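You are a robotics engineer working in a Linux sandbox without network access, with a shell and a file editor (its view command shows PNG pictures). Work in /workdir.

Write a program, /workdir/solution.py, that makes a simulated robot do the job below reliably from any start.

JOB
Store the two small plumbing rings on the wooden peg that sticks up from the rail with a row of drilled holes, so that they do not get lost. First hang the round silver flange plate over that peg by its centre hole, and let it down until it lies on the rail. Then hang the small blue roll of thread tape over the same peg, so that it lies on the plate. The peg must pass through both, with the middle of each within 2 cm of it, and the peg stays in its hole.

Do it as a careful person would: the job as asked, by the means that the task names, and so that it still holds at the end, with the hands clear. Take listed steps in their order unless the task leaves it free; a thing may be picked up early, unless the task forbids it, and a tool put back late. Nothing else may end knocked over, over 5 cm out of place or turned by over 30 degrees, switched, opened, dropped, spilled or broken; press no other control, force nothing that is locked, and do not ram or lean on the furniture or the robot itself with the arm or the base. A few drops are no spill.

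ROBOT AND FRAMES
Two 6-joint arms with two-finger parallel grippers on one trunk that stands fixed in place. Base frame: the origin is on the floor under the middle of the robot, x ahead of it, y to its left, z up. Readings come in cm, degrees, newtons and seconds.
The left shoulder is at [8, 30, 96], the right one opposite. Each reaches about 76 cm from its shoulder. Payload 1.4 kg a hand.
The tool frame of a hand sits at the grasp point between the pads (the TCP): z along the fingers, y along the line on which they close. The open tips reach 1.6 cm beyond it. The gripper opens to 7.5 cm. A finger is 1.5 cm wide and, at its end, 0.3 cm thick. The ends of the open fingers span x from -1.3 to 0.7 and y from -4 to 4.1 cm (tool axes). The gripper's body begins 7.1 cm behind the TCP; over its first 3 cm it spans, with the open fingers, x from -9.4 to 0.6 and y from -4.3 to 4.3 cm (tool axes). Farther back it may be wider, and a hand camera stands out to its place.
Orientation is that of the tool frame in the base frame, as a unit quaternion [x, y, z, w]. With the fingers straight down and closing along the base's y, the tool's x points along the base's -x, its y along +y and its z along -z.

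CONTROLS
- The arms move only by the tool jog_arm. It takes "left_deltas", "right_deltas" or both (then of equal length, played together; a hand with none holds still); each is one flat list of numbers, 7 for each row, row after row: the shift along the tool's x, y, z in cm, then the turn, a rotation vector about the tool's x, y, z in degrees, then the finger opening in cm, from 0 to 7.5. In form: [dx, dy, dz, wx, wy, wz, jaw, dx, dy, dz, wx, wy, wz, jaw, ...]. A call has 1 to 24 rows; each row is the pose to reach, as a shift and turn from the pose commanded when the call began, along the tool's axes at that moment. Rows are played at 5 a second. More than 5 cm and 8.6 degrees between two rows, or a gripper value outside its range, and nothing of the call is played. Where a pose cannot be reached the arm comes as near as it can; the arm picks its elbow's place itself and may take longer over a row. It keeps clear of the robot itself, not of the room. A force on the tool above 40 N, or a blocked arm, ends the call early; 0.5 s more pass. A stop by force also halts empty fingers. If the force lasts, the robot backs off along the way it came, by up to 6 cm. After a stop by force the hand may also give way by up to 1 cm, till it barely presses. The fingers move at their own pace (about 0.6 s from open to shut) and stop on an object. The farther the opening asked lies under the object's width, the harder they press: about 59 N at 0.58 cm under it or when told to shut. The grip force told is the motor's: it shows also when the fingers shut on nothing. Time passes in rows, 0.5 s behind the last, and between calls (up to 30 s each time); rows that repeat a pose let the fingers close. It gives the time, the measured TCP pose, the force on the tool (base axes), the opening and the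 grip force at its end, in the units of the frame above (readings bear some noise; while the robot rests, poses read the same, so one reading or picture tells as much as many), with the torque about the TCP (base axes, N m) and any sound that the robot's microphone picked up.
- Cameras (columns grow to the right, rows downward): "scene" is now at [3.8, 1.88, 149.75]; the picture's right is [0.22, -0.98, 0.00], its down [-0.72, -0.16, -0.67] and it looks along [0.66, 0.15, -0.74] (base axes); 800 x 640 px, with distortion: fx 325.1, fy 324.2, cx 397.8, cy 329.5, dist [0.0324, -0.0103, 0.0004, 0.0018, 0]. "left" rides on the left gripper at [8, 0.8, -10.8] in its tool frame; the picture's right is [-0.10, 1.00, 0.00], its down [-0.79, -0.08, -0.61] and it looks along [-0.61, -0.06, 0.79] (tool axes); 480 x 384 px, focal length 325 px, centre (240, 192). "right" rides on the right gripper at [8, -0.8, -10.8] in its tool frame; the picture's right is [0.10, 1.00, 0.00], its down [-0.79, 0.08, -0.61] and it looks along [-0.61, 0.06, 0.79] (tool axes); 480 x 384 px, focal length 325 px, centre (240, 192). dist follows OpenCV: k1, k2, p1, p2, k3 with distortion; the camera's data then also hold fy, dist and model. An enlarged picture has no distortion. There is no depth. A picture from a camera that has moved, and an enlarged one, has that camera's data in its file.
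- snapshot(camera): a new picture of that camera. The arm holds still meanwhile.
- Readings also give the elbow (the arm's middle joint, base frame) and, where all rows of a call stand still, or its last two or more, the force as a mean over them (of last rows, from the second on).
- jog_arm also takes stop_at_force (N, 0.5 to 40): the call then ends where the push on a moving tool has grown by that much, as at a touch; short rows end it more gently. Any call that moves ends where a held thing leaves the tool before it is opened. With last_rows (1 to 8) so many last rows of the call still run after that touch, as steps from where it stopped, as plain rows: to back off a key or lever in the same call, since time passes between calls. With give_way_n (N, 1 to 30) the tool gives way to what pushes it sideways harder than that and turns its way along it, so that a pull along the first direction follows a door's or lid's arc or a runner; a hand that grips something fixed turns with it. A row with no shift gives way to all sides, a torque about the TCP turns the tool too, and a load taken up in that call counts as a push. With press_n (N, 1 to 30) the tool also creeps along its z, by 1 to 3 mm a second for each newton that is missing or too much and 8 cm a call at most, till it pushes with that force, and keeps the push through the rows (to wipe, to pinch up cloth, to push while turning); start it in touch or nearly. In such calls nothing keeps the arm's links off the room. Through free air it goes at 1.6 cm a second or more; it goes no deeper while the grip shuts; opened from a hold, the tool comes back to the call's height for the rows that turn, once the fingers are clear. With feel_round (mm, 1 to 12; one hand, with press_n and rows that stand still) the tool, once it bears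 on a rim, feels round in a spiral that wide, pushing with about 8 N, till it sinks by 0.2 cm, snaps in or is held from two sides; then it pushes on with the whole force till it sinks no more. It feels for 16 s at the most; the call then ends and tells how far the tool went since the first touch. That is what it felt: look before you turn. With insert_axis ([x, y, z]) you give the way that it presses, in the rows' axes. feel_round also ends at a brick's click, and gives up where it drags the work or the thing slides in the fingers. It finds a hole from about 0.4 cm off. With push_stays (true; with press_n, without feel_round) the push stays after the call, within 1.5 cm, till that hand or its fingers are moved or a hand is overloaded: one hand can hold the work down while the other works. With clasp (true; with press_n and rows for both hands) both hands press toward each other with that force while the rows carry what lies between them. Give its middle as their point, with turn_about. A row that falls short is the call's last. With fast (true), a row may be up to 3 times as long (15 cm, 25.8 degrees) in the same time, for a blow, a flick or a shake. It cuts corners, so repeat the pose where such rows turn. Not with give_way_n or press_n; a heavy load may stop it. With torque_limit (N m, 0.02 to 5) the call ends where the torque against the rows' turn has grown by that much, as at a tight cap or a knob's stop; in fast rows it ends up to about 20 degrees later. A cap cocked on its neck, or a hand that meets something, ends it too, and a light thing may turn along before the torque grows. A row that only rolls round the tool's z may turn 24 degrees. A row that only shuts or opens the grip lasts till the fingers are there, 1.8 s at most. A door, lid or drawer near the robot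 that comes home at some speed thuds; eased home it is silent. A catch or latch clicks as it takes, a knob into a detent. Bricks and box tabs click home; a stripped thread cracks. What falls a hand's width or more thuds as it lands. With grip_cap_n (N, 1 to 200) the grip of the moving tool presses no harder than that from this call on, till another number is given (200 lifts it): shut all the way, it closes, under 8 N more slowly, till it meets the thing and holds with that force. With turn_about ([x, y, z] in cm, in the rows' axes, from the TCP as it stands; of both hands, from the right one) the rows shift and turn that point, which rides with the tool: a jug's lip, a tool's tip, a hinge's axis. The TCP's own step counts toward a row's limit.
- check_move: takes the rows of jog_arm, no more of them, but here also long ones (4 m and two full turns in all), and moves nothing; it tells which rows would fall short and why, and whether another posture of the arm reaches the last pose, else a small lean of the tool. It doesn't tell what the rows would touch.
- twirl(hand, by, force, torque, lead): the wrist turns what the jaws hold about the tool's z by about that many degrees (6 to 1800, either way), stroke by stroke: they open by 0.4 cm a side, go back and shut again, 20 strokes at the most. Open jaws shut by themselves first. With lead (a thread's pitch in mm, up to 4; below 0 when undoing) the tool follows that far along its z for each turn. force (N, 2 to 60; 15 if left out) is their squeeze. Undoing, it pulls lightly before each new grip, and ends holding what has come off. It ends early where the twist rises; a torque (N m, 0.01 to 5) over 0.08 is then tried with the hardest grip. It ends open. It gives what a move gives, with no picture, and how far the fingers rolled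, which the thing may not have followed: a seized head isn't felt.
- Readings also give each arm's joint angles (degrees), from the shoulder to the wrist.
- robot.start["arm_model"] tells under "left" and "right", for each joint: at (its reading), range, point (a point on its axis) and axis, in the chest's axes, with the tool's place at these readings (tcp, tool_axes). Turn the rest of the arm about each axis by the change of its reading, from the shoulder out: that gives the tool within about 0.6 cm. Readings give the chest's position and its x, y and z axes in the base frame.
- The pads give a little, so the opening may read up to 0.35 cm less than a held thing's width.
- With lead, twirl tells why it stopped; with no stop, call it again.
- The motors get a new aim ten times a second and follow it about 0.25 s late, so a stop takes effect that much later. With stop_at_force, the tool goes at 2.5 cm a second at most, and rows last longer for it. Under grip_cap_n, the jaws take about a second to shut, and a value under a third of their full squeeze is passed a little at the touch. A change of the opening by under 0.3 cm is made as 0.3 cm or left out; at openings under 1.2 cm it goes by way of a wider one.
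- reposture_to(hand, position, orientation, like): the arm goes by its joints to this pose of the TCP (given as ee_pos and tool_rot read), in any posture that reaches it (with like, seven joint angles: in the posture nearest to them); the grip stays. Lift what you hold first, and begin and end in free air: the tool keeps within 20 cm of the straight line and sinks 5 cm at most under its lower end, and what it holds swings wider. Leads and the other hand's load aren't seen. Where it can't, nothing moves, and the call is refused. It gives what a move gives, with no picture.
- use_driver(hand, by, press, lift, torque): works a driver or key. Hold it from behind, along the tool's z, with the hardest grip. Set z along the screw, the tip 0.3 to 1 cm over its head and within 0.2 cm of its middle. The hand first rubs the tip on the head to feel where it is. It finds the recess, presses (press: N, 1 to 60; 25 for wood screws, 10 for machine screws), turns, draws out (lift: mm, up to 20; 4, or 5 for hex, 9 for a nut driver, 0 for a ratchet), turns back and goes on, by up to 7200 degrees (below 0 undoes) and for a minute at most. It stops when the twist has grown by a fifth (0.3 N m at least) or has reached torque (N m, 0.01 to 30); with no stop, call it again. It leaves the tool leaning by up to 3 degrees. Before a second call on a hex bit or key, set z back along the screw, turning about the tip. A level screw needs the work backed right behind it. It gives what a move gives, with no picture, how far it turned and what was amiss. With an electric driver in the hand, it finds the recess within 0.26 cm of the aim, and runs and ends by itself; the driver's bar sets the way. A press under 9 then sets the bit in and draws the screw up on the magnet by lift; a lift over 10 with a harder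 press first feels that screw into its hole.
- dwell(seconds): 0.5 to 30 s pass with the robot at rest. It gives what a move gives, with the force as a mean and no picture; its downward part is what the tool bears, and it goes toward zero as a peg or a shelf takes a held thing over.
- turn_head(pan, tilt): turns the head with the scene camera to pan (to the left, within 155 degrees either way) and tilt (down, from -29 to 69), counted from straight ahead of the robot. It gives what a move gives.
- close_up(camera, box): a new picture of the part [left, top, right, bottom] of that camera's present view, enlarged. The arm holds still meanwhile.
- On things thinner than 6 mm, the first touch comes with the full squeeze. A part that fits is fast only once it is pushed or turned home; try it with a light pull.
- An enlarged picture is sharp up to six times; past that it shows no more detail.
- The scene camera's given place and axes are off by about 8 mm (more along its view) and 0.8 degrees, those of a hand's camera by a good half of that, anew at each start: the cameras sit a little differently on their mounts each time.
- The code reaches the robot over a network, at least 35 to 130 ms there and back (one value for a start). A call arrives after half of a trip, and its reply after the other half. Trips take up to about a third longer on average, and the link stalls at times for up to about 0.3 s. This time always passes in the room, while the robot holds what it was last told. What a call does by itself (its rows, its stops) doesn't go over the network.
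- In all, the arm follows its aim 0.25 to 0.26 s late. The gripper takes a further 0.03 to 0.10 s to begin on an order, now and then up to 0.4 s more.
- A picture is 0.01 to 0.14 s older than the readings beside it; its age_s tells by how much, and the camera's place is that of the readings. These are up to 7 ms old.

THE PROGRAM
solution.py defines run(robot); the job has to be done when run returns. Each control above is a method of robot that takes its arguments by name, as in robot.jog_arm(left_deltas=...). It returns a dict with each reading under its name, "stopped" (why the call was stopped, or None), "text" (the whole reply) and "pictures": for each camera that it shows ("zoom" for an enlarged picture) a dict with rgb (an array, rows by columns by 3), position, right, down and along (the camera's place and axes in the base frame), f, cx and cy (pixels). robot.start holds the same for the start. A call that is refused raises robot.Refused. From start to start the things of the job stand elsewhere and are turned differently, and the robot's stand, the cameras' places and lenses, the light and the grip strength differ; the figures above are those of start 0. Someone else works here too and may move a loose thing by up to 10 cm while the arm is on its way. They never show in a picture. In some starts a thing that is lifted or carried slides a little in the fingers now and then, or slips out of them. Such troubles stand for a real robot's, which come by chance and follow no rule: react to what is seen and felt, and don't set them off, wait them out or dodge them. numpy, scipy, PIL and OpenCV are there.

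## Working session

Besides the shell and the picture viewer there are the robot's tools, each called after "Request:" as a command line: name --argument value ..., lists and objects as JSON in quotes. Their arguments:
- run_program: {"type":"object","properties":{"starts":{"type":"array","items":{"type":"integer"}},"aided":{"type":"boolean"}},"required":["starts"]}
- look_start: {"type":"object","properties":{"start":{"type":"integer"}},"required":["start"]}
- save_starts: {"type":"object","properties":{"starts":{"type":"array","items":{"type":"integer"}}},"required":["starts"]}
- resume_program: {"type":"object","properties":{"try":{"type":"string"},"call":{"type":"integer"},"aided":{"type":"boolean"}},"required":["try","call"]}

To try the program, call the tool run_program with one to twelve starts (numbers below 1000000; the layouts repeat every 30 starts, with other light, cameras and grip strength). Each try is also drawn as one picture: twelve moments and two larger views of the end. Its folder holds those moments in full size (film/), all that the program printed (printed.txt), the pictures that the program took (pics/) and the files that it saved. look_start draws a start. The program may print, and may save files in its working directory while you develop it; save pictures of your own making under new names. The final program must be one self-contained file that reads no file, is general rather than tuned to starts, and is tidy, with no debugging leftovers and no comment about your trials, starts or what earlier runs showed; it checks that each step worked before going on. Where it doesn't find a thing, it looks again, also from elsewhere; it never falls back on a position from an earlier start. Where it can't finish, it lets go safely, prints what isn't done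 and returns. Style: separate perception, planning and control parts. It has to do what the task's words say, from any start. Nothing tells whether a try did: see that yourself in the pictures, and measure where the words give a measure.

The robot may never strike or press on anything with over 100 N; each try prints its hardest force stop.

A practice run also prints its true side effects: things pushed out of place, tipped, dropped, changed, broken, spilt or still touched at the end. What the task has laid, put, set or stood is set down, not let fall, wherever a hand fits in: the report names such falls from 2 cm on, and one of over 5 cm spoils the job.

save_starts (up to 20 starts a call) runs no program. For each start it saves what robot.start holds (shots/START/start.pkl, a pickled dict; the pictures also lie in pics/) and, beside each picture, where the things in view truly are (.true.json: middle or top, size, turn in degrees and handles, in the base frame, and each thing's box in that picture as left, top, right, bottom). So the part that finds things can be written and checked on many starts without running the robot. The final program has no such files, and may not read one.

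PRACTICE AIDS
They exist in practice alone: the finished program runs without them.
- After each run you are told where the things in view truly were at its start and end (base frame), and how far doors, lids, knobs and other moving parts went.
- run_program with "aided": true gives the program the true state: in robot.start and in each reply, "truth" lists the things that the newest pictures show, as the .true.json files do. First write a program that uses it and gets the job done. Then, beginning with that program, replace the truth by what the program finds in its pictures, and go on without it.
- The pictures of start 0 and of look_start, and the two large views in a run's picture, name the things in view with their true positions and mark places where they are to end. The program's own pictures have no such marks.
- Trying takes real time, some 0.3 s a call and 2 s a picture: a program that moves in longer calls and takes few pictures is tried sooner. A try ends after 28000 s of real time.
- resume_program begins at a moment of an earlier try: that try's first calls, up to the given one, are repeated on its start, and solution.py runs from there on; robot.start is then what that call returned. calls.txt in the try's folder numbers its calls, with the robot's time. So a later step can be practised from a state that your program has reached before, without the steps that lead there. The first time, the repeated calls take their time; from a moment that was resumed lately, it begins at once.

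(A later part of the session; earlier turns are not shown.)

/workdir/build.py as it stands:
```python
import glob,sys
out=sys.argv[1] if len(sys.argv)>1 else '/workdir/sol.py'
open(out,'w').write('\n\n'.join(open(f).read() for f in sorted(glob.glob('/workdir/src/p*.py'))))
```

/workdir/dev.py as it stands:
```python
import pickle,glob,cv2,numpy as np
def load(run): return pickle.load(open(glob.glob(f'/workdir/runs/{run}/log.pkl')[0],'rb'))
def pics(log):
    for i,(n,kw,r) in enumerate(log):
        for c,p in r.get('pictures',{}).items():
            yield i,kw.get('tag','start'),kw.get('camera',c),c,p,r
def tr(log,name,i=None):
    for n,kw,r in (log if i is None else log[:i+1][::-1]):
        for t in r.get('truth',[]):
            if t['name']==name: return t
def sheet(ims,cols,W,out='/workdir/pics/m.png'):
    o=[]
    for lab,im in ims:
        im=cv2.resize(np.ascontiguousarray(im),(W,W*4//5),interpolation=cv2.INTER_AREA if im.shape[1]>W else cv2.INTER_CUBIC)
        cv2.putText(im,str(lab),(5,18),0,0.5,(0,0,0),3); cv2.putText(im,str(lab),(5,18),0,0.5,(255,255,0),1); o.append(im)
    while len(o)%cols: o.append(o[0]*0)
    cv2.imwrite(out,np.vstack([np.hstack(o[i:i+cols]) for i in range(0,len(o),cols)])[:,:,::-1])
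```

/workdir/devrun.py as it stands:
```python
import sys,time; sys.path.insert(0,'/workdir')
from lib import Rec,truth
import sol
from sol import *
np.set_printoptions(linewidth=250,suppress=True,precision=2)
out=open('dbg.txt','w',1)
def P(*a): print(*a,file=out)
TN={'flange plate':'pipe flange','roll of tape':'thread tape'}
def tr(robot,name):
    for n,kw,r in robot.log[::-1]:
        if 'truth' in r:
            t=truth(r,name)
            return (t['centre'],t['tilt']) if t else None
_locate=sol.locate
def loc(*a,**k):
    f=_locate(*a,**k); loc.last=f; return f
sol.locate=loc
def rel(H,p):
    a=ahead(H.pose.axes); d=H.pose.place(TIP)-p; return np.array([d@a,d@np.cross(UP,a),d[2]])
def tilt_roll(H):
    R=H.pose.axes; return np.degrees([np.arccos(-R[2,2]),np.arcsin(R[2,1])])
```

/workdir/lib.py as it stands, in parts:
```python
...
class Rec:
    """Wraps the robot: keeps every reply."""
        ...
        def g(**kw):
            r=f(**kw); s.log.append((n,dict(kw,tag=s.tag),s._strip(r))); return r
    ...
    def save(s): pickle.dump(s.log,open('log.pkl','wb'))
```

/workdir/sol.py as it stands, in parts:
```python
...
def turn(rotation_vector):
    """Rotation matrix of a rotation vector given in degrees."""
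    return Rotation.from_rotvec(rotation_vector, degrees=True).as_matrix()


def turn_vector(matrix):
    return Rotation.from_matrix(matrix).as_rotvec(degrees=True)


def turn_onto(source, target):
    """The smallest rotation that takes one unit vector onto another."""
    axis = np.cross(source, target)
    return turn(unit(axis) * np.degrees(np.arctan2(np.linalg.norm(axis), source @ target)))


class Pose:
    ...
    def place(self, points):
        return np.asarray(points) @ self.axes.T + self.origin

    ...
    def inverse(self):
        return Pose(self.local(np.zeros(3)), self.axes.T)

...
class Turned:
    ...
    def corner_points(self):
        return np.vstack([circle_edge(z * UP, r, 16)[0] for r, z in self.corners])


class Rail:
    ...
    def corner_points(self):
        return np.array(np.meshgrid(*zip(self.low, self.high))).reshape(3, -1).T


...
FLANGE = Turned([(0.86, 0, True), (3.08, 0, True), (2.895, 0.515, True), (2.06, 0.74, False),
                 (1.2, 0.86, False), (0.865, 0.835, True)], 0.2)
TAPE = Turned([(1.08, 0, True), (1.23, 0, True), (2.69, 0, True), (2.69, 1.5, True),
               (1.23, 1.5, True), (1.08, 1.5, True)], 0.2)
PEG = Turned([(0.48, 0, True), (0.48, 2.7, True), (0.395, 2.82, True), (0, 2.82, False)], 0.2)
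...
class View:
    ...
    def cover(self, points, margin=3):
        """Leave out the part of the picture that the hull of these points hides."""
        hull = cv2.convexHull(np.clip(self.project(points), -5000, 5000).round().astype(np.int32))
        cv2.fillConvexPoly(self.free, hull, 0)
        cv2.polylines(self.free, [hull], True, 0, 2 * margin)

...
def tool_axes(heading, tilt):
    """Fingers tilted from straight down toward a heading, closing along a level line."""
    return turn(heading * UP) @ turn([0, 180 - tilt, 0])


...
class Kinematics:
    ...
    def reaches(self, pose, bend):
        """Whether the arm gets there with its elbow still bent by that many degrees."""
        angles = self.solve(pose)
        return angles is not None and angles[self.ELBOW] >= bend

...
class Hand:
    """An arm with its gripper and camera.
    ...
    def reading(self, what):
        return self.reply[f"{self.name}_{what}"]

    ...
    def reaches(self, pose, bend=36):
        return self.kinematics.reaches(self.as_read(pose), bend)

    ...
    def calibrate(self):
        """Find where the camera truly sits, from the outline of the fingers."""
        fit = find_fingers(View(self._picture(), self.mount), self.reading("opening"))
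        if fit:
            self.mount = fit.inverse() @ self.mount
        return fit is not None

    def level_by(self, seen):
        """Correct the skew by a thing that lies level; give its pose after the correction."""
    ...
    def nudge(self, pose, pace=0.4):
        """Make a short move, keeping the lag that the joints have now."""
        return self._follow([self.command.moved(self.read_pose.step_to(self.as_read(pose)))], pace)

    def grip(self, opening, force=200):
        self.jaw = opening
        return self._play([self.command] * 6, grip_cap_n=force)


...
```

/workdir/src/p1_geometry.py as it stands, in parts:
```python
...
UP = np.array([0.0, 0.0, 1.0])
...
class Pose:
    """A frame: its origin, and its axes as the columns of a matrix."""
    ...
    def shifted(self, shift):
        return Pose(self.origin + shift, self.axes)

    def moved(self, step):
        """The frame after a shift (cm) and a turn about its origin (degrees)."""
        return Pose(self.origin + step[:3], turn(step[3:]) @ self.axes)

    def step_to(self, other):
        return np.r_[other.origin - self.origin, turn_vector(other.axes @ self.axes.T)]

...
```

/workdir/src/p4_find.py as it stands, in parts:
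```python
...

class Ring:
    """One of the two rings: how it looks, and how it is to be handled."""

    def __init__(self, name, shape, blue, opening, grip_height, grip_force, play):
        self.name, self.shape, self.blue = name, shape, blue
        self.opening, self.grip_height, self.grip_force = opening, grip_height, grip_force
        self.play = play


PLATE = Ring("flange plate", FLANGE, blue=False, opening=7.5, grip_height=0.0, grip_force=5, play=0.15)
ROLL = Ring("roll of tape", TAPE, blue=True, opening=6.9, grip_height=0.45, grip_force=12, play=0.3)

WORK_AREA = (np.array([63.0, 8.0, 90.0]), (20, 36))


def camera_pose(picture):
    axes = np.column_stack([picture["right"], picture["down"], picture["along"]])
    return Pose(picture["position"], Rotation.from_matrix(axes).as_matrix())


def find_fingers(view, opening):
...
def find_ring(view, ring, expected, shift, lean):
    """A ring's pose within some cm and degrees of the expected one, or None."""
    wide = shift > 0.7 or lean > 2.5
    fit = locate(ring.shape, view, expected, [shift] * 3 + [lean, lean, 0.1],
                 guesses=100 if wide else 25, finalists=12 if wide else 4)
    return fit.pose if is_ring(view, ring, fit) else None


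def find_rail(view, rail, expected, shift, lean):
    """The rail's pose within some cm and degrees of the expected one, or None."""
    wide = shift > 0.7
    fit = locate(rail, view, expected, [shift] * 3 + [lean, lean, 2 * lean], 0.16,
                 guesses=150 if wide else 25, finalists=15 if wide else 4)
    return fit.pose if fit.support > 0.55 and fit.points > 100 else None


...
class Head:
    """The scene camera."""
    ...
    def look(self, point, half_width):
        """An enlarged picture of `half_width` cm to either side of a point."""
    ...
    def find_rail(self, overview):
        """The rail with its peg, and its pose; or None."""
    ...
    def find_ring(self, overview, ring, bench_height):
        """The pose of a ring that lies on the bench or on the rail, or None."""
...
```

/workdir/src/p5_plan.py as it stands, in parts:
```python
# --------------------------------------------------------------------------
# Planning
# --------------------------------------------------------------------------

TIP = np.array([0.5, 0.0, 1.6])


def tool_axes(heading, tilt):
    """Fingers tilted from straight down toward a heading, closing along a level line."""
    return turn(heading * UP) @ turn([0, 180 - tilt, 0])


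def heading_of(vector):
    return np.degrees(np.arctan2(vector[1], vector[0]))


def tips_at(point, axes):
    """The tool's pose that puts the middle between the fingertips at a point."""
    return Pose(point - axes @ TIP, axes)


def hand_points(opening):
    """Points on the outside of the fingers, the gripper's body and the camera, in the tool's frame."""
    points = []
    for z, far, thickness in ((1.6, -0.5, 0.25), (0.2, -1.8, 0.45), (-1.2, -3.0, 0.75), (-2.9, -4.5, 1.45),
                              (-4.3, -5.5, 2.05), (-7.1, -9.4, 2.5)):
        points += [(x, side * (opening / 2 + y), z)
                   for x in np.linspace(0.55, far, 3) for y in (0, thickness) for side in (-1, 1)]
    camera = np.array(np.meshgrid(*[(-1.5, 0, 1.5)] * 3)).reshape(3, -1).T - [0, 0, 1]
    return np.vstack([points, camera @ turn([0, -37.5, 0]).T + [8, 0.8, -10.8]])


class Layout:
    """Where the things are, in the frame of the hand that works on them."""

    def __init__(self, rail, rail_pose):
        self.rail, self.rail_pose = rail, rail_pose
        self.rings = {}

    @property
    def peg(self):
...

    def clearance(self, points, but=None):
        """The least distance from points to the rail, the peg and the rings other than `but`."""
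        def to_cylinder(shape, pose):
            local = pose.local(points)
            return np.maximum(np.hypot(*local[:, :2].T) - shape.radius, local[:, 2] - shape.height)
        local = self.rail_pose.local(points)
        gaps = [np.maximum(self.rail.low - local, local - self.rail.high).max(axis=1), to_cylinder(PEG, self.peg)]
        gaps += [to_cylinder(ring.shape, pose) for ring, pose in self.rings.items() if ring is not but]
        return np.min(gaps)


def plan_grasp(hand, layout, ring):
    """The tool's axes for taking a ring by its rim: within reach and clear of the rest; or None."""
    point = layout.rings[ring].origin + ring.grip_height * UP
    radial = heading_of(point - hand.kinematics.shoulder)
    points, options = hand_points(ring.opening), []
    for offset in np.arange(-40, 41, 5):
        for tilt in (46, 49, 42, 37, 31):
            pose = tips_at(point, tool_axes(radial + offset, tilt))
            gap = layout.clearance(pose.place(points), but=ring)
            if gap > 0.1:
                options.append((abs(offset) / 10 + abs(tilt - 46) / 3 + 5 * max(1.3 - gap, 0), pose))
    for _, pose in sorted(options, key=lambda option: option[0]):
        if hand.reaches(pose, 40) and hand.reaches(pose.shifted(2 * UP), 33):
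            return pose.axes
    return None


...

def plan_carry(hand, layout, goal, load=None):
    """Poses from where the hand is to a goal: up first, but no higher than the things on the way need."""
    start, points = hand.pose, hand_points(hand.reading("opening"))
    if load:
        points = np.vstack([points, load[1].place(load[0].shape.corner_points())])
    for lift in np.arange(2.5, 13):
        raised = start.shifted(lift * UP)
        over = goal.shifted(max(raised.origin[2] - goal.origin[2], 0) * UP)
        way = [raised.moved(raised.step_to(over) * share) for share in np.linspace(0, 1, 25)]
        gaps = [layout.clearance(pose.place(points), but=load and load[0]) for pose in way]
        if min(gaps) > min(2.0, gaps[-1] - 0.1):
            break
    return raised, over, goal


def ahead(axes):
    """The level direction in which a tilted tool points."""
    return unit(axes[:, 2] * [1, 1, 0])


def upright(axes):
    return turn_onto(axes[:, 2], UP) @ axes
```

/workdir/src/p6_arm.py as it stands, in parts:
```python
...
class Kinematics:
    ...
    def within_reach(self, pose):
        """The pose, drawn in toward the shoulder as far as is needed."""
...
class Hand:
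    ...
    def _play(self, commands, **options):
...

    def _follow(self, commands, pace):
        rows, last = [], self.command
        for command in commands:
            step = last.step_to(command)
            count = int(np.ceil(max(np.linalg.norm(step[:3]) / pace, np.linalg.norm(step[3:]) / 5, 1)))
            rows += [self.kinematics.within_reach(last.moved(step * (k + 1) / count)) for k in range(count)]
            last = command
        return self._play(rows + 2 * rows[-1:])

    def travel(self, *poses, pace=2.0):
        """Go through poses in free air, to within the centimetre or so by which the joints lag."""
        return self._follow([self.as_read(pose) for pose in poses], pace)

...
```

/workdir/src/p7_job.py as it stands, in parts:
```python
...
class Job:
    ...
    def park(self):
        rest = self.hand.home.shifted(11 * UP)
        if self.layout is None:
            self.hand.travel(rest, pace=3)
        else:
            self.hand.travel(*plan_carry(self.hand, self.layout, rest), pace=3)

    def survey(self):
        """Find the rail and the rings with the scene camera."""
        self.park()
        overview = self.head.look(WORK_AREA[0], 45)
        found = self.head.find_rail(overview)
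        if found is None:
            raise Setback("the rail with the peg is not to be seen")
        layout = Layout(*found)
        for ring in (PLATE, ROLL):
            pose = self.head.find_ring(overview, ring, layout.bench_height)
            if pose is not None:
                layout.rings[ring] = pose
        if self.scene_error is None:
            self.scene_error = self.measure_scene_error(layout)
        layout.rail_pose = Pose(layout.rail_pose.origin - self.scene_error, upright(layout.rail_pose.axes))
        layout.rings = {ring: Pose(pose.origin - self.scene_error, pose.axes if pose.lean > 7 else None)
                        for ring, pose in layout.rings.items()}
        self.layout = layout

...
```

```bash
cd /workdir && cat runs/017_start35/calls.txt | cut -c1-150; python -c "
from dev import *
np.set_printoptions(linewidth=200,suppress=True,precision=2)
l=load('017_start35')
for n,kw,r in l:
    if n=='jog_arm': print(r['time'],r['left_ee_pos'],r['left_joint angles'],len(kw['left_deltas'])//7,r['stopped'])
    if 'truth' in r: print([t['centre'] for t in r['truth'] if t['name']=='pipe flange'])
"
```

```text
1 0.1 s snapshot
2 2.1 s jog_arm
3 2.2 s close_up
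4 4.5 s close_up
5 5.5 s close_up
6 6.3 s close_up
7 9.5 s jog_arm
8 9.6 s snapshot
9 14.2 s jog_arm
10 14.3 s snapshot
11 18.5 s jog_arm
12 18.6 s close_up
13 21.0 s close_up
14 21.8 s close_up
15 22.9 s close_up
[[55.0, 0.0, 90.5]]
[[55.0, 0.0, 90.5]]
2.1 [39.63, 30.02, 99.31] [-0.2, 25.3, 0.0, 70.6, 84.7, 89.6, -0.3] 6 None
[[55.0, 0.0, 90.5]]
[[55.0, 0.0, 90.5]]
[[55.0, 0.0, 90.5]]
[[55.0, 0.0, 90.5]]
[[55.0, 0.0, 90.5]]
9.5 [57.13, 19.44, 100.4] [11.6, 22.9, 0.0, 81.7, 28.0, 89.7, 0.1] 12 None
[[55.0, 0.0, 90.5]]
[[55.0, 0.0, 90.5]]
14.2 [52.4, 1.25, 94.6] [32.0, 38.0, 0.0, 66.8, 37.8, 90.7, -0.1] 13 None
[[54.8, 5.7, 90.5]]
[[54.8, 5.7, 90.5]]
18.5 [39.55, 29.88, 99.19] [0.6, 26.2, 0.0, 69.9, 85.5, 91.0, 0.7] 15 None
[[54.8, 5.7, 90.5]]
[[54.8, 5.7, 90.5]]
[[54.8, 5.7, 90.5]]
[[54.8, 5.7, 90.5]]
[[54.8, 5.7, 90.5]]
```

```bash
cd /workdir && python - <<'EOF'
import re
s=open('src/p6_arm.py').read()
old=s[s.index("    def _follow(self"):s.index("    def travel(self")]
new='''    def _follow(self, commands, pace):
        rows = [self.kinematics.within_reach(row) for row in subdivide(self.command, commands, pace, 5)]
        rows = subdivide(self.command, rows, 4.5, 8)
        return self._play(rows + 2 * rows[-1:])

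'''
s=s.replace(old,new); open('src/p6_arm.py','w').write(s)
s=open('src/p1_geometry.py').read()
s+='''

def subdivide(start, poses, shift, angle):
    """A way from `start` through poses, in steps of at most that many cm and degrees."""
    way = []
    for last, pose in zip([start, *poses], poses):
        step = last.step_to(pose)
        count = int(np.ceil(max(np.linalg.norm(step[:3]) / shift, np.linalg.norm(step[3:]) / angle, 1)))
        way += [last.moved(step * (k + 1) / count) for k in range(count)]
    return way
'''
open('src/p1_geometry.py','w').write(s)
s=open('src/p7_job.py').read()
s=s.replace("rest = self.hand.home.shifted(11 * UP)","rest = Pose(self.hand.home.origin + [3, 0, 12], tool_axes(0, 25))")
open('src/p7_job.py','w').write(s)
EOF
python build.py
```

```text
(no output)
```

Request:
run_program --starts '[35]' --aided true

```text
start 35: the program ran to its end; ended at 283 s after 155 calls; force stops 0; side effects: none; picture: runs/018_start35/film.png
truly, at the start (base frame, cm): pipe flange middle [55.0, 0.0, 90.5], turned 0.0 degrees; fitter's bench top top [93.0, 0.0, 90.0], turned 90.0 degrees; thread tape middle [56.6, 14.8, 90.7], turned -112.0 degrees; sanding disc middle [55.5, 27.0, 90.1], turned 0.0 degrees; hardware tray middle [61.0, -30.0, 91.5], turned 90.0 degrees; wood glue bottle middle [58.0, 42.0, 98.4], turned 60.0 degrees; shelf pin middle [59.3, -17.4, 90.8], turned -163.0 degrees; cup hinge middle [62.4, -30.4, 91.1], turned -171.0 degrees; cup hinge middle [62.5, -22.3, 91.1], turned -177.0 degrees; shelf pin middle [63.3, -17.5, 90.8], turned -171.0 degrees; joining peg middle [65.0, 18.5, 93.7], turned 0.0 degrees; dowelled rail middle [65.0, 16.0, 91.7], turned 90.0 degrees; shelf pin middle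 [66.7, -17.4, 90.8], turned -165.0 degrees; drawer pull middle [68.0, -58.0, 90.5], turned 80.0 degrees; digital level button middle [72.5, 54.8, 95.0], slid to -0.0 (shut 0.0, open 0.4); filled rail middle [82.0, 30.0, 90.9], turned 86.0 degrees
truly, at the end (base frame, cm): pipe flange middle [55.9, -0.5, 90.5], turned -10.0 degrees; fitter's bench top top [93.0, 0.0, 90.0], turned 90.0 degrees; thread tape middle [56.6, 14.8, 90.7], turned -112.0 degrees; shelf pin middle [59.3, -17.4, 90.8], turned -163.0 degrees; dowelled rail middle [65.0, 16.0, 91.7], turned 90.0 degrees; shelf pin middle [63.3, -17.5, 90.8], turned -171.0 degrees; shelf pin middle [66.7, -17.4, 90.8], turned -165.0 degrees; joining peg middle [65.0, 18.5, 93.7], turned 0.0 degrees; hardware tray middle [61.0, -30.0, 91.5], turned 90.0 degrees; cup hinge middle [62.5, -22.3, 91.1], turned -177.0 degrees; hinge stile middle [79.0, -2.0, 91.6], turned 84.0 degrees; cup hinge middle [62.4, -30.4, 91.1], turned -171.0 degrees; hinge stile screw middle [79.2, 0.1, 94.5], slid to 0.0 (shut 0.0, open 1.4); cabinet knob middle [65.8, -37.3, 91.7], turned 95.0 degrees; sanding disc middle [55.5, 27.0, 90.1], turned 0.0 degrees; cabinet knob middle [66.2, -41.8, 91.7], turned 110.0 degrees
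truly, parts that move: digital level button slides from 0 (shut) to 4 (open) mm: -0 at the start, -0 to -0 on the way, -0 at the end; hinge stile screw slides from 0 (shut) to 14 (open) mm: 0 at the start, 0 to 0 on the way, 0 at the end; drill chuck turns from 0 (shut) to 360 (open) degrees: 0 at the start, 0 to 0 on the way, 0 at the end
```

```bash
cd /workdir && cat runs/018_start35/dbg.txt
```

```text
TRIAL 40 5 0.3 -0.5
  down 0.72 [-0.11  0.13  0.22] 0.0 [41.15  0.29] 6.61 0.7 [1.6, -1.7, 3.2] ([55.0, 0.0, 90.5], 0) 65.9
  shut 0.7 [-0.1   0.03  0.22] 0.2 [41.18  0.18] 6.03 6.4 [-0.2, -0.4, 1.9] ([55.1, 0.1, 90.5], 0) 65.8
  up   0.72 [-0.17  0.02  0.25] 0.1 [39.57  0.14] 6.02 5.6 [-3.2, 1.5, -0.7] ([54.6, 0.4, 91.9], 0) 61.4
   [(10, 3.22, 0.1)]
TRIAL 33 5 0.3 -0.5
  down 0.65 [-0.02 -0.01  0.2 ] 0.2 [34.3   0.22] 6.6 0.0 [4.9, -3.2, 3.4] ([54.7, 0.3, 90.5], 0) 49.4
  shut 0.69 [-0.15  0.03  0.23] 0.2 [34.16  0.3 ] 6.05 3.0 [2.6, -2.6, 3.6] ([54.7, 0.3, 90.5], 0) 49.0
  up   0.72 [-0.19  0.01  0.26] 0.1 [32.97  0.12] 6.05 3.1 [-6.2, 3.0, -2.0] ([54.2, 0.5, 92.4], 0) 42.0
   [(10, 3.66, 0.0)]
TRIAL 26 5 0.3 -0.5
  down 0.66 [-1.02  0.11  0.24] 0.1 [26.49 -0.08] 6.54 0.0 [0.3, -0.1, 2.9] ([54.2, 0.6, 90.5], 0) 27.3
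  shut 0.38 [-1.67  0.28 -0.06] 5.5 [27.22  0.  ] 0.0 42.5 [0.9, -0.5, 2.5] ([56.7, -0.5, 90.5], 0) 28.3
   []
TRIAL 20 5 0.3 -0.5
  down 0.68 [-6.74  0.02  0.22] 0.2 [20.36  0.1 ] 6.59 0.1 [2.6, -1.3, 3.0] ([56.7, -0.5, 90.5], 0) 27.6
  shut 0.74 [-6.63  0.18  0.21] 0.1 [20.62  0.08] 0.0 28.1 [-3.1, 0.9, 0.6] ([56.7, -0.5, 90.5], 0) 28.2
   []
TRIAL 52 5 0.3 -0.5
  down 0.69 [0.29 0.07 0.1 ] 0.8 [53.19  0.07] 6.61 0.9 [2.3, -0.5, 2.2] ([56.7, -0.5, 90.5], 0) 81.3
  shut 0.69 [0.29 0.04 0.1 ] 0.7 [53.62  0.03] 5.97 3.3 [1.7, -1.7, 1.8] ([56.6, -0.7, 90.5], 0) 81.7
  up   0.6 [ 0.39 -0.02  0.97] 0.2 [52.93  0.04] 3.17 0.1 [6.5, -3.0, -0.3] ([56.3, -0.5, 90.5], 0) 80.1
   []
TRIAL 56 5 0.3 -0.5
  down 0.68 [ 0.07 -0.14  0.14] 0.3 [56.69  0.06] 6.57 0.1 [1.5, -1.7, 2.6] ([56.3, -0.5, 90.5], 0) 86.5
  shut 0.66 [ 0.07 -0.02  0.14] 0.5 [56.94  0.13] 5.95 3.7 [0.8, -1.2, 2.1] ([56.3, -0.6, 90.5], 0) 86.7
  up   0.64 [0.3  0.05 1.05] 0.6 [56.44 -0.01] 2.85 0.1 [-3.9, 2.2, -1.3] ([56.1, -0.5, 90.5], 0) 84.9
   []
TRIAL 46 5 0.3 -0.5
  down 0.59 [-0.03 -0.01  0.19] 0.2 [46.41 -0.03] 6.56 0.3 [3.4, -2.4, 4.5] ([56.1, -0.5, 90.5], 0) 72.0
  shut 0.58 [ 0.07 -0.03  0.26] 0.1 [47.05 -0.24] 5.95 4.4 [2.3, -2.1, 2.6] ([56.1, -0.6, 90.5], 0) 72.4
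  up   0.62 [0.08 0.07 0.98] 0.9 [45.94 -0.28] 3.46 0.1 [3.2, -1.1, 1.1] ([55.9, -0.5, 90.5], 0) 70.3
   []
```

```bash
cd /workdir && python - <<'EOF'
s=open('src/p4_find.py').read()
old=s[s.index("class Ring:"):s.index("WORK_AREA")]
new='''class Ring:
    """One of the two rings: how it looks, and how it is to be handled."""

    def __init__(self, name, shape, blue, seat, grip_height, grip_force, pitch, play):
        self.name, self.shape, self.blue = name, shape, blue
        self.width = 2 * shape.radius
        self.opening = min(self.width + 1.5, 7.5)
        self.seat = seat                # height over the rail at which it is to lie
        self.grip_height = grip_height  # of the fingertips over its underside
        self.grip_force = grip_force
        self.pitch = pitch              # degrees that it may lean on the peg for a steeper grip
        self.play = play                # how far off the peg's axis it may be let down


# The plate's rim tapers upward: it stays only in a light grip, taken as low as the fingers go.
PLATE = Ring("flange plate", FLANGE, blue=False, seat=0.0, grip_height=-0.3, grip_force=5, pitch=7, play=0.15)
ROLL = Ring("roll of tape", TAPE, blue=True, seat=FLANGE.height, grip_height=0.4, grip_force=15, pitch=0, play=0.25)
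RINGS = (PLATE, ROLL)

'''
s=s.replace(old,new); open('src/p4_find.py','w').write(s)

s=open('src/p5_plan.py').read()
old=s[s.index("def plan_grasp"):s.index("def plan_carry")]
new='''def tilt_at_peg(hand, layout):
    """The least tilt of the tool with which the hand gets well over the peg."""
    point = layout.peg.origin + (PEG.height + 1.5) * UP
    heading = heading_of(point - hand.kinematics.shoulder)
    return next((tilt for tilt in range(40, 62) if hand.reaches(tips_at(point, tool_axes(heading, tilt)), 38)), 62)


def plan_grasp(hand, layout, ring):
    """The tool's axes for taking a ring by its rim: within reach and clear of the rest; or None."""
    point = layout.rings[ring].origin + max(ring.grip_height, 0) * UP
    radial = heading_of(point - hand.kinematics.shoulder)
    wanted = min(tilt_at_peg(hand, layout) - ring.pitch, 48)
    points, options = hand_points(ring.opening), []
    for offset in range(-40, 41, 5):
        for tilt in range(31, 51, 2):
            pose = tips_at(point, tool_axes(radial + offset, tilt))
            gap = layout.clearance(pose.place(points), but=ring)
            if gap > 0.1:
                options.append((abs(offset) / 10 + abs(tilt - wanted) / 3 + 5 * max(1.3 - gap, 0), pose))
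    for _, pose in sorted(options, key=lambda option: option[0]):
        if hand.reaches(pose, 40) and hand.reaches(pose.shifted(2 * UP), 33):
            return pose.axes
    return None


def plan_hanging(hand, layout, held):
    """The tool's axes that bring a held ring over the peg as level as the arm's reach allows; or None."""
    level = turn_onto((hand.pose @ held).axes[:, 2], UP) @ hand.pose.axes
    heading = heading_of(layout.peg.origin - hand.kinematics.shoulder)
    level = turn((heading - heading_of(level[:, 2])) * UP) @ level
    tilt = np.degrees(np.arccos(-level[2, 2]))
    pitch = max(tilt_at_peg(hand, layout), min(tilt, 56)) - tilt
    if abs(pitch) > 18 or abs(level[2, 1]) > 0.2:
        return None
    return turn(pitch * np.cross(ahead(level), UP)) @ level


def holding_at(point, axes, held):
    """The tool's pose that puts the middle of a held ring's underside at a point."""
    return Pose(point - axes @ held.origin, axes)


'''
s=s.replace(old,new); open('src/p5_plan.py','w').write(s)

open('src/p7_job.py','w').write('''# --------------------------------------------------------------------------
# Control: the job
# --------------------------------------------------------------------------

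class Setback(Exception):
    """A step did not work; the hand is to let go safely and look again."""


def flat(vector):
    return vector * [1, 1, 0]


class Job:
    def __init__(self, robot):
        self.head = Head(robot)
        self.hand = Hand(robot, "left")
        self.layout = None
        self.stored = []
        self.ring = self.held = None

    # ---- looking round

    def park(self):
        rest = Pose(self.hand.home.origin + [3, 0, 12], tool_axes(0, 25))
        if self.layout is None:
            self.hand.travel(rest, pace=3)
        else:
            self.hand.travel(*plan_carry(self.hand, self.layout, rest), pace=3)

    def survey(self):
        """Find the rail and the rings with the scene camera, and bring them into the hand's frame."""
        self.park()
        overview = self.head.look(WORK_AREA[0], 45)
        found = self.head.find_rail(overview)
        if found is None:
            raise Setback("the rail with the peg is not to be seen")
        layout = Layout(*found)
        rings = {ring: self.head.find_ring(overview, ring, layout.bench_height) for ring in RINGS}
        peg = layout.peg.origin
        self.layout = layout
        layout.rail_pose = Pose(layout.rail_pose.origin, upright(layout.rail_pose.axes))
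        self.inspect(1.5, 2.5)
        error = peg - layout.peg.origin
        for ring, pose in rings.items():
            if pose is not None and ring not in self.stored:
                layout.rings[ring] = Pose(pose.origin - error, pose.axes if pose.lean > 7 else None)

    def see_rail(self, view, shift, lean):
        for ring in self.stored:
            view.cover(self.layout.rings.get(ring, self.layout.seat(ring)).place(ring.shape.corner_points()))
        seen = find_rail(view, self.layout.rail, self.layout.rail_pose, shift, lean)
        if seen is None:
            raise Setback("the rail is not where it was")
        self.layout.rail_pose = self.hand.level_by(seen)

    def inspect(self, shift, lean):
        """Look at the peg from close by, and note which rings lie in their places on it."""
        hand, layout = self.hand, self.layout
        axes = tool_axes(heading_of(layout.peg.origin - hand.kinematics.shoulder), 47)
        hand.jaw = hand.OPEN
        spot = layout.peg.origin + (PEG.height + 2) * UP - 7 * ahead(axes)
        hand.travel(*plan_carry(hand, layout, tips_at(spot, axes)), pace=3)
        self.see_rail(hand.look(), shift, lean)
        view, self.stored = hand.look(), []
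        for ring in RINGS[::-1]:
            seen = find_ring(view, ring, layout.seat(ring), 0.4, 1.5)
            if seen is not None and layout.is_seated(ring, seen):
                layout.rings[ring] = seen
                self.stored.append(ring)
                view.cover(seen.place(ring.shape.corner_points()))

    # ---- taking a ring

    def see_lying(self, ring, shift, lean):
        seen = find_ring(self.hand.look(), ring, self.layout.rings[ring], shift, lean)
        if seen is None:
            raise Setback(f"the {ring.name} is not where it was")
        self.layout.rings[ring] = self.hand.level_by(seen)
        return self.layout.rings[ring].origin

    def straddle(self, ring):
        """Bring the open fingertips down on either side of a ring."""
        hand = self.hand
        axes = plan_grasp(hand, self.layout, ring)
        if axes is None:
            raise Setback(f"there is no way to the {ring.name}")
        hand.grip(ring.opening)
        centre = self.layout.rings[ring].origin
        hand.travel(*plan_carry(hand, self.layout, tips_at(centre + 4.5 * UP - 2.5 * ahead(axes), axes)), pace=3)
        centre = self.see_lying(ring, 1.5, 2)
        for height in (ring.shape.height + 1.7, ring.shape.height + 0.4, max(ring.grip_height, 0.35)):
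            for _ in range(3):
                hand.nudge(tips_at(centre + height * UP, axes))
                centre = self.see_lying(ring, 0.5, 1.2)
                miss = hand.pose.place(TIP) - centre
                if np.linalg.norm(flat(miss)) < 0.2 + 0.1 * height and miss[2] < height + 0.5:
                    break
        return centre, axes

    def holds(self, ring):
        return abs(self.hand.reading("opening") - ring.width + 0.1) < 0.3

    def seize(self, ring):
        """Try once to take a ring and lift it; tell whether it came along."""
        hand = self.hand
        centre, axes = self.straddle(ring)
        draw = 0.0
        if ring.grip_height < 0:
            draw = 0.5
            hand.nudge(tips_at(centre + ring.grip_height * UP - draw * ahead(axes), axes))
        hand.grip(ring.width + 0.45)
        hand.grip(0, ring.grip_force)
        if not self.holds(ring):
            return False
        self.ring, self.held = ring, hand.pose.inverse() @ self.layout.rings[ring]
        hand.nudge(hand.pose.shifted(3 * UP + (draw + 0.3) * ahead(axes)), pace=0.2)
        if not self.holds(ring):
            self.ring = None
            return False
        self.see_held(hand.look())
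        return True

    def see_held(self, view):
        """Find how the ring sits in the fingers now, and mask it out of the view."""
        ring, hand = self.ring, self.hand
        if not self.holds(ring):
            raise Setback(f"the {ring.name} has slipped out of the fingers")
        seen = (find_ring(view, ring, hand.pose @ self.held, 0.3, 2)
                or find_ring(view, ring, hand.pose @ self.held, 0.7, 10))
        if seen is None:
            raise Setback(f"the {ring.name} is not to be seen between the fingers")
        self.held = hand.pose.inverse() @ seen
        view.cover(seen.place(ring.shape.corner_points()))

    # ---- hanging it over the peg

    def see_both(self, shift=0.4, lean=1.0):
        """Where the held ring is, counted from the foot of the peg."""
        view = self.hand.look()
        self.see_held(view)
        self.see_rail(view, shift, lean)
        return self.hand.pose.place(self.held.origin) - self.layout.peg.origin

    def hang(self):
        hand, layout, ring = self.hand, self.layout, self.ring
        axes = plan_hanging(hand, layout, self.held)
        if axes is None:
            raise Setback(f"the {ring.name} sits askew in the fingers")

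        def over_peg(height, short=0.0):
            return holding_at(layout.peg.origin + height * UP - short * ahead(axes), axes, self.held)

        hand.travel(*plan_carry(hand, layout, over_peg(PEG.height + 1.5, 7.5), (ring, self.held)), pace=1.2)
        offset = self.see_both(1.2, 2)
        for _ in range(3):
            if offset[2] > PEG.height + 1.0:
                break
            hand.nudge(over_peg(PEG.height + 2, 7.5))
            offset = self.see_both()
        for height, play in ((PEG.height + 1.6, 0.5), (PEG.height + 0.6, ring.play)):
            for _ in range(5):
                hand.nudge(over_peg(height), pace=0.6)
                offset = self.see_both()
                if np.linalg.norm(flat(offset)) < play and offset[2] < height + 0.5:
                    break
        for _ in range(8):
            hand.nudge(over_peg(max(offset[2] - 0.9, ring.seat - 0.1)))
            offset = self.see_both()
            if offset[2] < ring.seat + 0.2 + 0.045 * (hand.pose @ self.held).lean:
                break
        else:
            raise Setback(f"the {ring.name} does not go down the peg")
        self.release()

    def release(self):
        hand = self.hand
        hand.grip(hand.OPEN)
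        self.layout.rings[self.ring] = hand.pose @ self.held
        self.ring = None
        hand.nudge(hand.pose.shifted(3.5 * UP - ahead(hand.pose.axes)))

    def store(self, ring):
        if ring not in self.layout.rings:
            raise Setback(f"the {ring.name} is not to be seen")
        if not any(self.seize(ring) for _ in range(6)):
            raise Setback(f"the {ring.name} does not stay in the fingers")
        self.hang()
        self.stored.append(ring)
        self.inspect(0.6, 1.5)
        if ring not in self.stored:
            raise Setback(f"the {ring.name} does not lie in its place")
''')
s=open('src/p5_plan.py').read()
s=s.replace('''    def clearance(self''','''    def seat(self, ring):
        return Pose(self.peg.origin + ring.seat * UP)

    def is_seated(self, ring, pose):
        offset = pose.origin - self.seat(ring).origin
        return np.hypot(*offset[:2]) < 1.0 and abs(offset[2]) < 0.4 and pose.lean < 10

    def clearance(self''')
open('src/p5_plan.py','w').write(s)
EOF
python build.py
cat > solution.py <<'EOF'
import sys; sys.path.insert(0,'/workdir')
from devrun import *
def run(robot):
    robot=Rec(robot)
    try: go(robot)
    finally: robot.save()
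class J(Job):
    def __init__(s,robot): Job.__init__(s,robot); s.R=robot
    def st(s): H=s.hand; return f"t{H.reply['time']} tr{tilt_roll(H)} op{H.reading('opening')} {H.reading('gripper_force')}N el{H.reading('joint angles')[3]}"
    def see_lying(s,ring,*a):
        try: c=Job.see_lying(s,ring,*a)
        except Setback: P('   lost',loc.last.support); raise
        return c
    def straddle(s,ring):
        c,ax=Job.straddle(s,ring); P('straddle',ring.name,rel(s.hand,c),s.st()); return c,ax
    def seize(s,ring):
        ok=Job.seize(s,ring); P('seize',ok,s.st(),ok and rel(s.hand,s.hand.pose.place(s.held.origin))); return ok
    def see_held(s,v):
        Job.see_held(s,v); s.sup=loc.last.support
    def see_both(s,*a):
        o=Job.see_both(s,*a); t=tr(s.R,TN[s.ring.name]); g=tr(s.R,'joining peg')
        P('  both',o,'true',t and g and np.array(t[0])-g[0]+[0,0,.3-s.ring.shape.height/2],t and t[1],'lean %.1f sup %.2f %.2f'%((s.hand.pose@s.held).lean,s.sup,loc.last.support),s.st()); return o
    def inspect(s,*a):
        Job.inspect(s,*a); P('inspect',[(r.name,s.layout.rings[r].origin-s.layout.peg.origin) for r in s.stored],round(loc.last.support,2),s.layout.peg.origin,turn_vector(s.hand.skew))
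def go(robot):
    j=J(robot); H=j.hand; H.calibrate()
    for k in range(3):
        try:
            j.survey()
            for ring in RINGS:
                if ring not in j.stored: j.store(ring)
            break
        except Setback as e:
            P('SETBACK',e,j.st()); 
            if j.ring: j.release()
    j.park()
EOF
```

```text
(no output)
```

Request:
run_program --starts '[35,48]' --aided true

```text
start 35: the program ran to its end; ended at 273 s after 177 calls; force stops 0; side effects: none; picture: runs/019_start35/film.png
truly, at the start (base frame, cm): pipe flange middle [55.0, 0.0, 90.5], turned 0.0 degrees; fitter's bench top top [93.0, 0.0, 90.0], turned 90.0 degrees; thread tape middle [56.6, 14.8, 90.7], turned -112.0 degrees; sanding disc middle [55.5, 27.0, 90.1], turned 0.0 degrees; hardware tray middle [61.0, -30.0, 91.5], turned 90.0 degrees; wood glue bottle middle [58.0, 42.0, 98.4], turned 60.0 degrees; shelf pin middle [59.3, -17.4, 90.8], turned -163.0 degrees; cup hinge middle [62.4, -30.4, 91.1], turned -171.0 degrees; cup hinge middle [62.5, -22.3, 91.1], turned -177.0 degrees; shelf pin middle [63.3, -17.5, 90.8], turned -171.0 degrees; joining peg middle [65.0, 18.5, 93.7], turned 0.0 degrees; dowelled rail middle [65.0, 16.0, 91.7], turned 90.0 degrees; shelf pin middle [66.7, -17.4, 90.8], turned -165.0 degrees; drawer pull middle [68.0, -58.0, 90.5], turned 80.0 degrees; digital level button middle [72.5, 54.8, 95.0], slid to -0.0 (shut 0.0, open 0.4); filled rail middle [82.0, 30.0, 90.9], turned 86.0 degrees
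truly, at the end (base frame, cm): pipe flange middle [64.7, 18.5, 93.8], turned 58.0 degrees; fitter's bench top top [93.0, 0.0, 90.0], turned 90.0 degrees; thread tape middle [65.0, 18.5, 95.1], turned -107.0 degrees; sanding disc middle [55.5, 27.0, 90.1], turned 0.0 degrees; hardware tray middle [61.0, -30.0, 91.5], turned 90.0 degrees; shelf pin middle [59.3, -17.4, 90.8], turned -163.0 degrees; cup hinge middle [62.4, -30.4, 91.1], turned -171.0 degrees; cup hinge middle [62.5, -22.3, 91.1], turned -177.0 degrees; joining peg middle [65.0, 18.5, 93.7], turned 0.0 degrees; shelf pin middle [63.3, -17.5, 90.8], turned -171.0 degrees; dowelled rail middle [65.0, 16.0, 91.7], turned 90.0 degrees; shelf pin middle [66.7, -17.4, 90.8], turned -165.0 degrees; sanding disc middle [58.0, 56.0, 90.1], turned 0.0 degrees; drawer pull middle [68.0, -58.0, 90.5], turned 80.0 degrees; filled rail middle [82.0, 30.0, 90.9], turned 86.0 degrees; screw box middle [55.0, -71.0, 93.1], turned 82.0 degrees
truly, parts that move: digital level button slides from 0 (shut) to 4 (open) mm: -0 at the start, -0 to -0 on the way, -0 at the end; hinge stile screw slides from 0 (shut) to 14 (open) mm: 0 at the start, 0 to 0 on the way, 0 at the end

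start 48: the program ran to its end; ended at 162 s after 51 calls; force stops 0; side effects: none; picture: runs/019_start48/film.png
truly, at the start (base frame, cm): pipe flange middle [60.0, -5.0, 90.5], turned 0.0 degrees; fitter's bench top top [98.0, -5.0, 90.0], turned 90.0 degrees; thread tape middle [58.7, 5.6, 90.7], turned 44.0 degrees; shelf pin middle [60.0, -30.0, 90.8], turned 178.0 degrees; sanding disc middle [60.5, 22.0, 90.1], turned 0.0 degrees; wood glue bottle middle [63.0, 37.0, 98.4], turned 60.0 degrees; shelf pin middle [64.3, -22.4, 90.8], turned -163.0 degrees; hardware tray middle [66.0, -35.0, 91.5], turned 90.0 degrees; cup hinge middle [67.5, -27.3, 91.1], turned -177.0 degrees; cup hinge middle [67.4, -35.4, 91.1], turned -171.0 degrees; shelf pin middle [68.3, -22.5, 90.8], turned -171.0 degrees; shelf pin middle [71.7, -22.4, 90.8], turned -165.0 degrees; cabinet knob middle [70.8, -42.3, 91.7], turned 95.0 degrees; joining peg middle [70.0, 13.5, 93.7], turned 0.0 degrees; dowelled rail middle [70.0, 11.0, 91.7], turned 90.0 degrees; cabinet knob middle [71.2, -46.8, 91.7], turned 110.0 degrees
truly, at the end (base frame, cm): pipe flange middle [62.0, -13.1, 90.5], turned -1.0 degrees; fitter's bench top top [98.0, -5.0, 90.0], turned 90.0 degrees; thread tape middle [58.7, 5.6, 90.7], turned 44.0 degrees; shelf pin middle [60.0, -30.0, 90.8], turned 178.0 degrees; sanding disc middle [60.5, 22.0, 90.1], turned 0.0 degrees; wood glue bottle middle [63.0, 37.0, 98.4], turned 60.0 degrees; shelf pin middle [64.3, -22.4, 90.8], turned -163.0 degrees; hardware tray middle [66.0, -35.0, 91.5], turned 90.0 degrees; cup hinge middle [67.5, -27.3, 91.1], turned -177.0 degrees; cup hinge middle [67.4, -35.4, 91.1], turned -171.0 degrees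; shelf pin middle [68.3, -22.5, 90.8], turned -171.0 degrees; sanding disc middle [63.0, 51.0, 90.1], turned 0.0 degrees; joining peg middle [70.0, 13.5, 93.7], turned 0.0 degrees; shelf pin middle [71.7, -22.4, 90.8], turned -165.0 degrees; cabinet knob middle [70.8, -42.3, 91.7], turned 95.0 degrees; dowelled rail middle [70.0, 11.0, 91.7], turned 90.0 degrees
truly, parts that move: hinge stile screw slides from 0 (shut) to 14 (open) mm: 0 at the start, 0 to 0 on the way, 0 at the end
```

```bash
cd /workdir && cat runs/019_start*/dbg.txt
```

```text
inspect [] 0.16 [65.32 18.22 92.55] [-1.58 -1.02  0.  ]
straddle flange plate [0.07 0.22 0.21] t30.8 tr[36.77  0.4 ] op7.49 0.0N el53.8
seize True t41.3 tr[37.17  0.28] op6.02 5.8N el48.9 [-0.06  0.02  0.25]
SETBACK the flange plate has slipped out of the fingers t44.9 tr[38.2   0.63] op3.12 0.0N el54.7
inspect [] 0.16 [65.28 18.18 92.6 ] [-1.37 -1.32 -0.01]
straddle flange plate [0.2  0.03 0.2 ] t77.7 tr[37.18  0.19] op7.5 0.1N el57.9
seize True t88.1 tr[37.84  0.15] op5.98 4.9N el51.3 [0.   0.02 0.3 ]
SETBACK the flange plate has slipped out of the fingers t93.0 tr[42.9   0.41] op3.99 0.0N el74.2
inspect [] 0.16 [65.25 18.18 92.61] [-1.32 -1.27 -0.01]
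straddle flange plate [ 0.17 -0.13  0.21] t128.0 tr[37.03  0.09] op7.49 0.1N el65.0
seize False t139.9 tr[36.53 -0.19] op3.23 0.1N el58.1 False
straddle flange plate [ 0.07 -0.12  0.34] t154.8 tr[36.9   0.06] op7.49 0.0N el60.4
seize False t163.1 tr[37.94  0.73] op4.07 0.1N el61.3 False
straddle flange plate [0.11 0.03 0.2 ] t176.1 tr[37.26  0.24] op7.49 0.1N el60.9
seize True t186.3 tr[37.56  0.35] op6.02 5.6N el54.4 [-0.05  0.01  0.24]
  both [-7.46  1.14  3.5 ] true [-7.9   0.7   3.47] 6 lean 5.1 sup 0.75 0.74 t190.8 tr[42.47 -1.44] op6.02 6.2N el77.1
  both [-7.44  1.57  4.52] true [-7.8   1.2   4.47] 7 lean 6.4 sup 0.76 0.79 t194.1 tr[43.96 -0.56] op6.01 6.3N el77.7
  both [-0.14 -0.4   5.58] true [-0.4  -0.3   5.57] 9 lean 8.9 sup 0.66 0.76 t198.1 tr[46.23 -0.45] op6.01 6.4N el41.5
  both [-0.05 -0.29  4.54] true [-0.3  -0.2   4.57] 7 lean 6.4 sup 0.72 0.73 t200.2 tr[44.07  0.29] op6.01 5.8N el36.6
  both [0.12 0.13 3.48] true [-0.1   0.2   3.57] 6 lean 5.8 sup 0.77 0.69 t202.2 tr[43.43  0.3 ] op6.01 6.1N el39.1
  both [-0.15  0.09  1.94] true [-0.3   0.2   1.97] 5 lean 4.5 sup 0.74 0.70 t203.9 tr[42.24  0.28] op6.01 6.2N el42.8
  both [0.13 0.04 2.92] true [-0.2   0.1   2.97] 7 lean 6.2 sup 0.77 0.68 t206.0 tr[43.78 -0.31] op6.01 5.9N el43.4
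  both [0.04 0.02 2.37] true [-0.2   0.1   2.37] 7 lean 6.5 sup 0.72 0.69 t208.1 tr[44.08 -0.47] op6.01 5.8N el47.7
  both [-0.02  0.18  1.49] true [-0.3   0.2   1.57] 7 lean 6.7 sup 0.72 0.71 t210.3 tr[44.29 -0.3 ] op6.01 5.9N el51.2
  both [0.18 0.24 1.26] true [-0.2   0.3   1.37] 8 lean 7.3 sup 0.68 0.65 t212.4 tr[44.74 -0.31] op6.01 6.1N el52.1
  both [-0.14 -0.06  0.39] true [-0.3   0.    0.47] 7 lean 6.4 sup 0.67 0.72 t214.5 tr[44.12  0.1 ] op6.01 5.7N el53.9
inspect [('flange plate', array([ 0.06, -0.11, -0.12]))] 0.6 [65.23 18.4  92.61] [-1.32 -1.18 -0.01]
straddle roll of tape [0.13 0.06 0.67] t236.8 tr[43.47 -0.03] op6.9 0.0N el87.4
seize True t245.5 tr[42.49 -0.08] op5.25 14.1N el82.6 [ 0.14 -0.03  0.57]
  both [-7.33  1.43  2.87] true [-7.6   1.    2.85] 1 lean 1.7 sup 0.82 0.73 t248.4 tr[42.07 -0.38] op5.25 14.6N el76.1
  both [-7.41  1.62  5.01] true [-7.7   1.2   4.95] 1 lean 0.7 sup 0.85 0.75 t251.5 tr[44.18 -0.15] op5.25 13.4N el75.7
  both [-0.18 -0.47  5.74] true [-0.3  -0.4   5.75] 3 lean 2.7 sup 0.83 0.72 t255.7 tr[46.15 -0.17] op5.25 13.2N el38.1
  both [ 0.01 -0.25  4.48] true [-0.1  -0.2   4.45] 1 lean 0.4 sup 0.79 0.73 t257.7 tr[44.17 -0.31] op5.25 14.2N el33.0
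  both [-0.13 -0.02  2.41] true [-0.2   0.    2.35] 1 lean 1.5 sup 0.80 0.67 t259.6 tr[42.23 -0.21] op5.25 14.2N el38.3
  both [0.03 0.01 0.94] true [0.   0.   0.95] 0 lean 0.8 sup 0.72 0.70 t261.8 tr[43.39 -0.43] op5.25 14.2N el46.8
inspect [('roll of tape', array([ 0.17, -0.05,  0.87]))] 0.65 [65.2  18.26 92.65] [-1.38 -1.16 -0.01]
inspect [] 0.21 [70.02 12.97 94.17] [0.44 3.1  0.  ]
straddle flange plate [-5.54  0.5   0.3 ] t102.3 tr[45.36  0.1 ] op7.5 0.0N el28.6
seize False t117.9 tr[46.   0.1] op0.0 4.5N el28.1 False
SETBACK there is no way to the flange plate t117.9 tr[46.   0.1] op0.0 4.5N el28.1
inspect [] 0.21 [69.98 12.99 94.19] [ 0.33  2.96 -0.01]
SETBACK there is no way to the flange plate t135.3 tr[46.02 -1.95] op7.5 0.1N el62.9
inspect [] 0.2 [69.98 12.99 94.2 ] [ 0.4   3.01 -0.01]
SETBACK there is no way to the flange plate t153.0 tr[47.1  -0.21] op7.5 0.0N el65.7
```

```bash
cd /workdir && cat > exp_carry.py <<'EOF'
import sys; sys.path.insert(0,'/workdir')
from devrun import *
def run(robot):
    robot=Rec(robot)
    try: go(robot)
    finally: robot.save()
def go(robot):
    j=Job(robot); H=j.hand; H.calibrate(); j.survey()
    for ring in (ROLL,ROLL,PLATE,PLATE,PLATE,PLATE):
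        o=''
        try:
            for k in range(6):
                try: ok=j.seize(ring)
                except Setback: o+='moved '; j.survey(); continue
                if ok: break
                o+='x '
            else: P(ring.name[:6],o); continue
            o+=f"op{H.reading('opening')} {H.reading('gripper_force')}N tilt{tilt_roll(H)[0]:.0f} "
            h0=j.held; a=H.command; c=j.layout.rings[ring].origin
            for pace in (.4,1.2,2.0):
                t0=H.reply['time']
                H._follow([a.shifted([0,0,1.5]),a.shifted([1.5,2,1.5]),a.shifted([1.5,-3,1.5]),a.shifted([0,0,4 if ring is ROLL else 1.5]),a],pace)
                if not j.holds(ring): o+=f"LOST pace {pace} after {H.reply['time']-t0:.1f} {H.reply['stopped']}"; break
                j.see_held(H.look()); d=h0.step_to(j.held); o+=f"[{np.linalg.norm(d[:3]):.2f} {np.linalg.norm(d[3:5]):.0f} {H.reading('opening')}] "
            else:
                for k in range(2): H.nudge(holding_at(c,H.pose.axes,j.held))
            j.release()
            t=tr(robot,TN[ring.name])
        except Setback as e:
            o+=str(e)
            if j.ring: j.release()
            j.survey()
        P(ring.name[:6],o)
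EOF
cp solution.py full_dev.py; cp exp_carry.py solution.py
```

```text
(no output)
```

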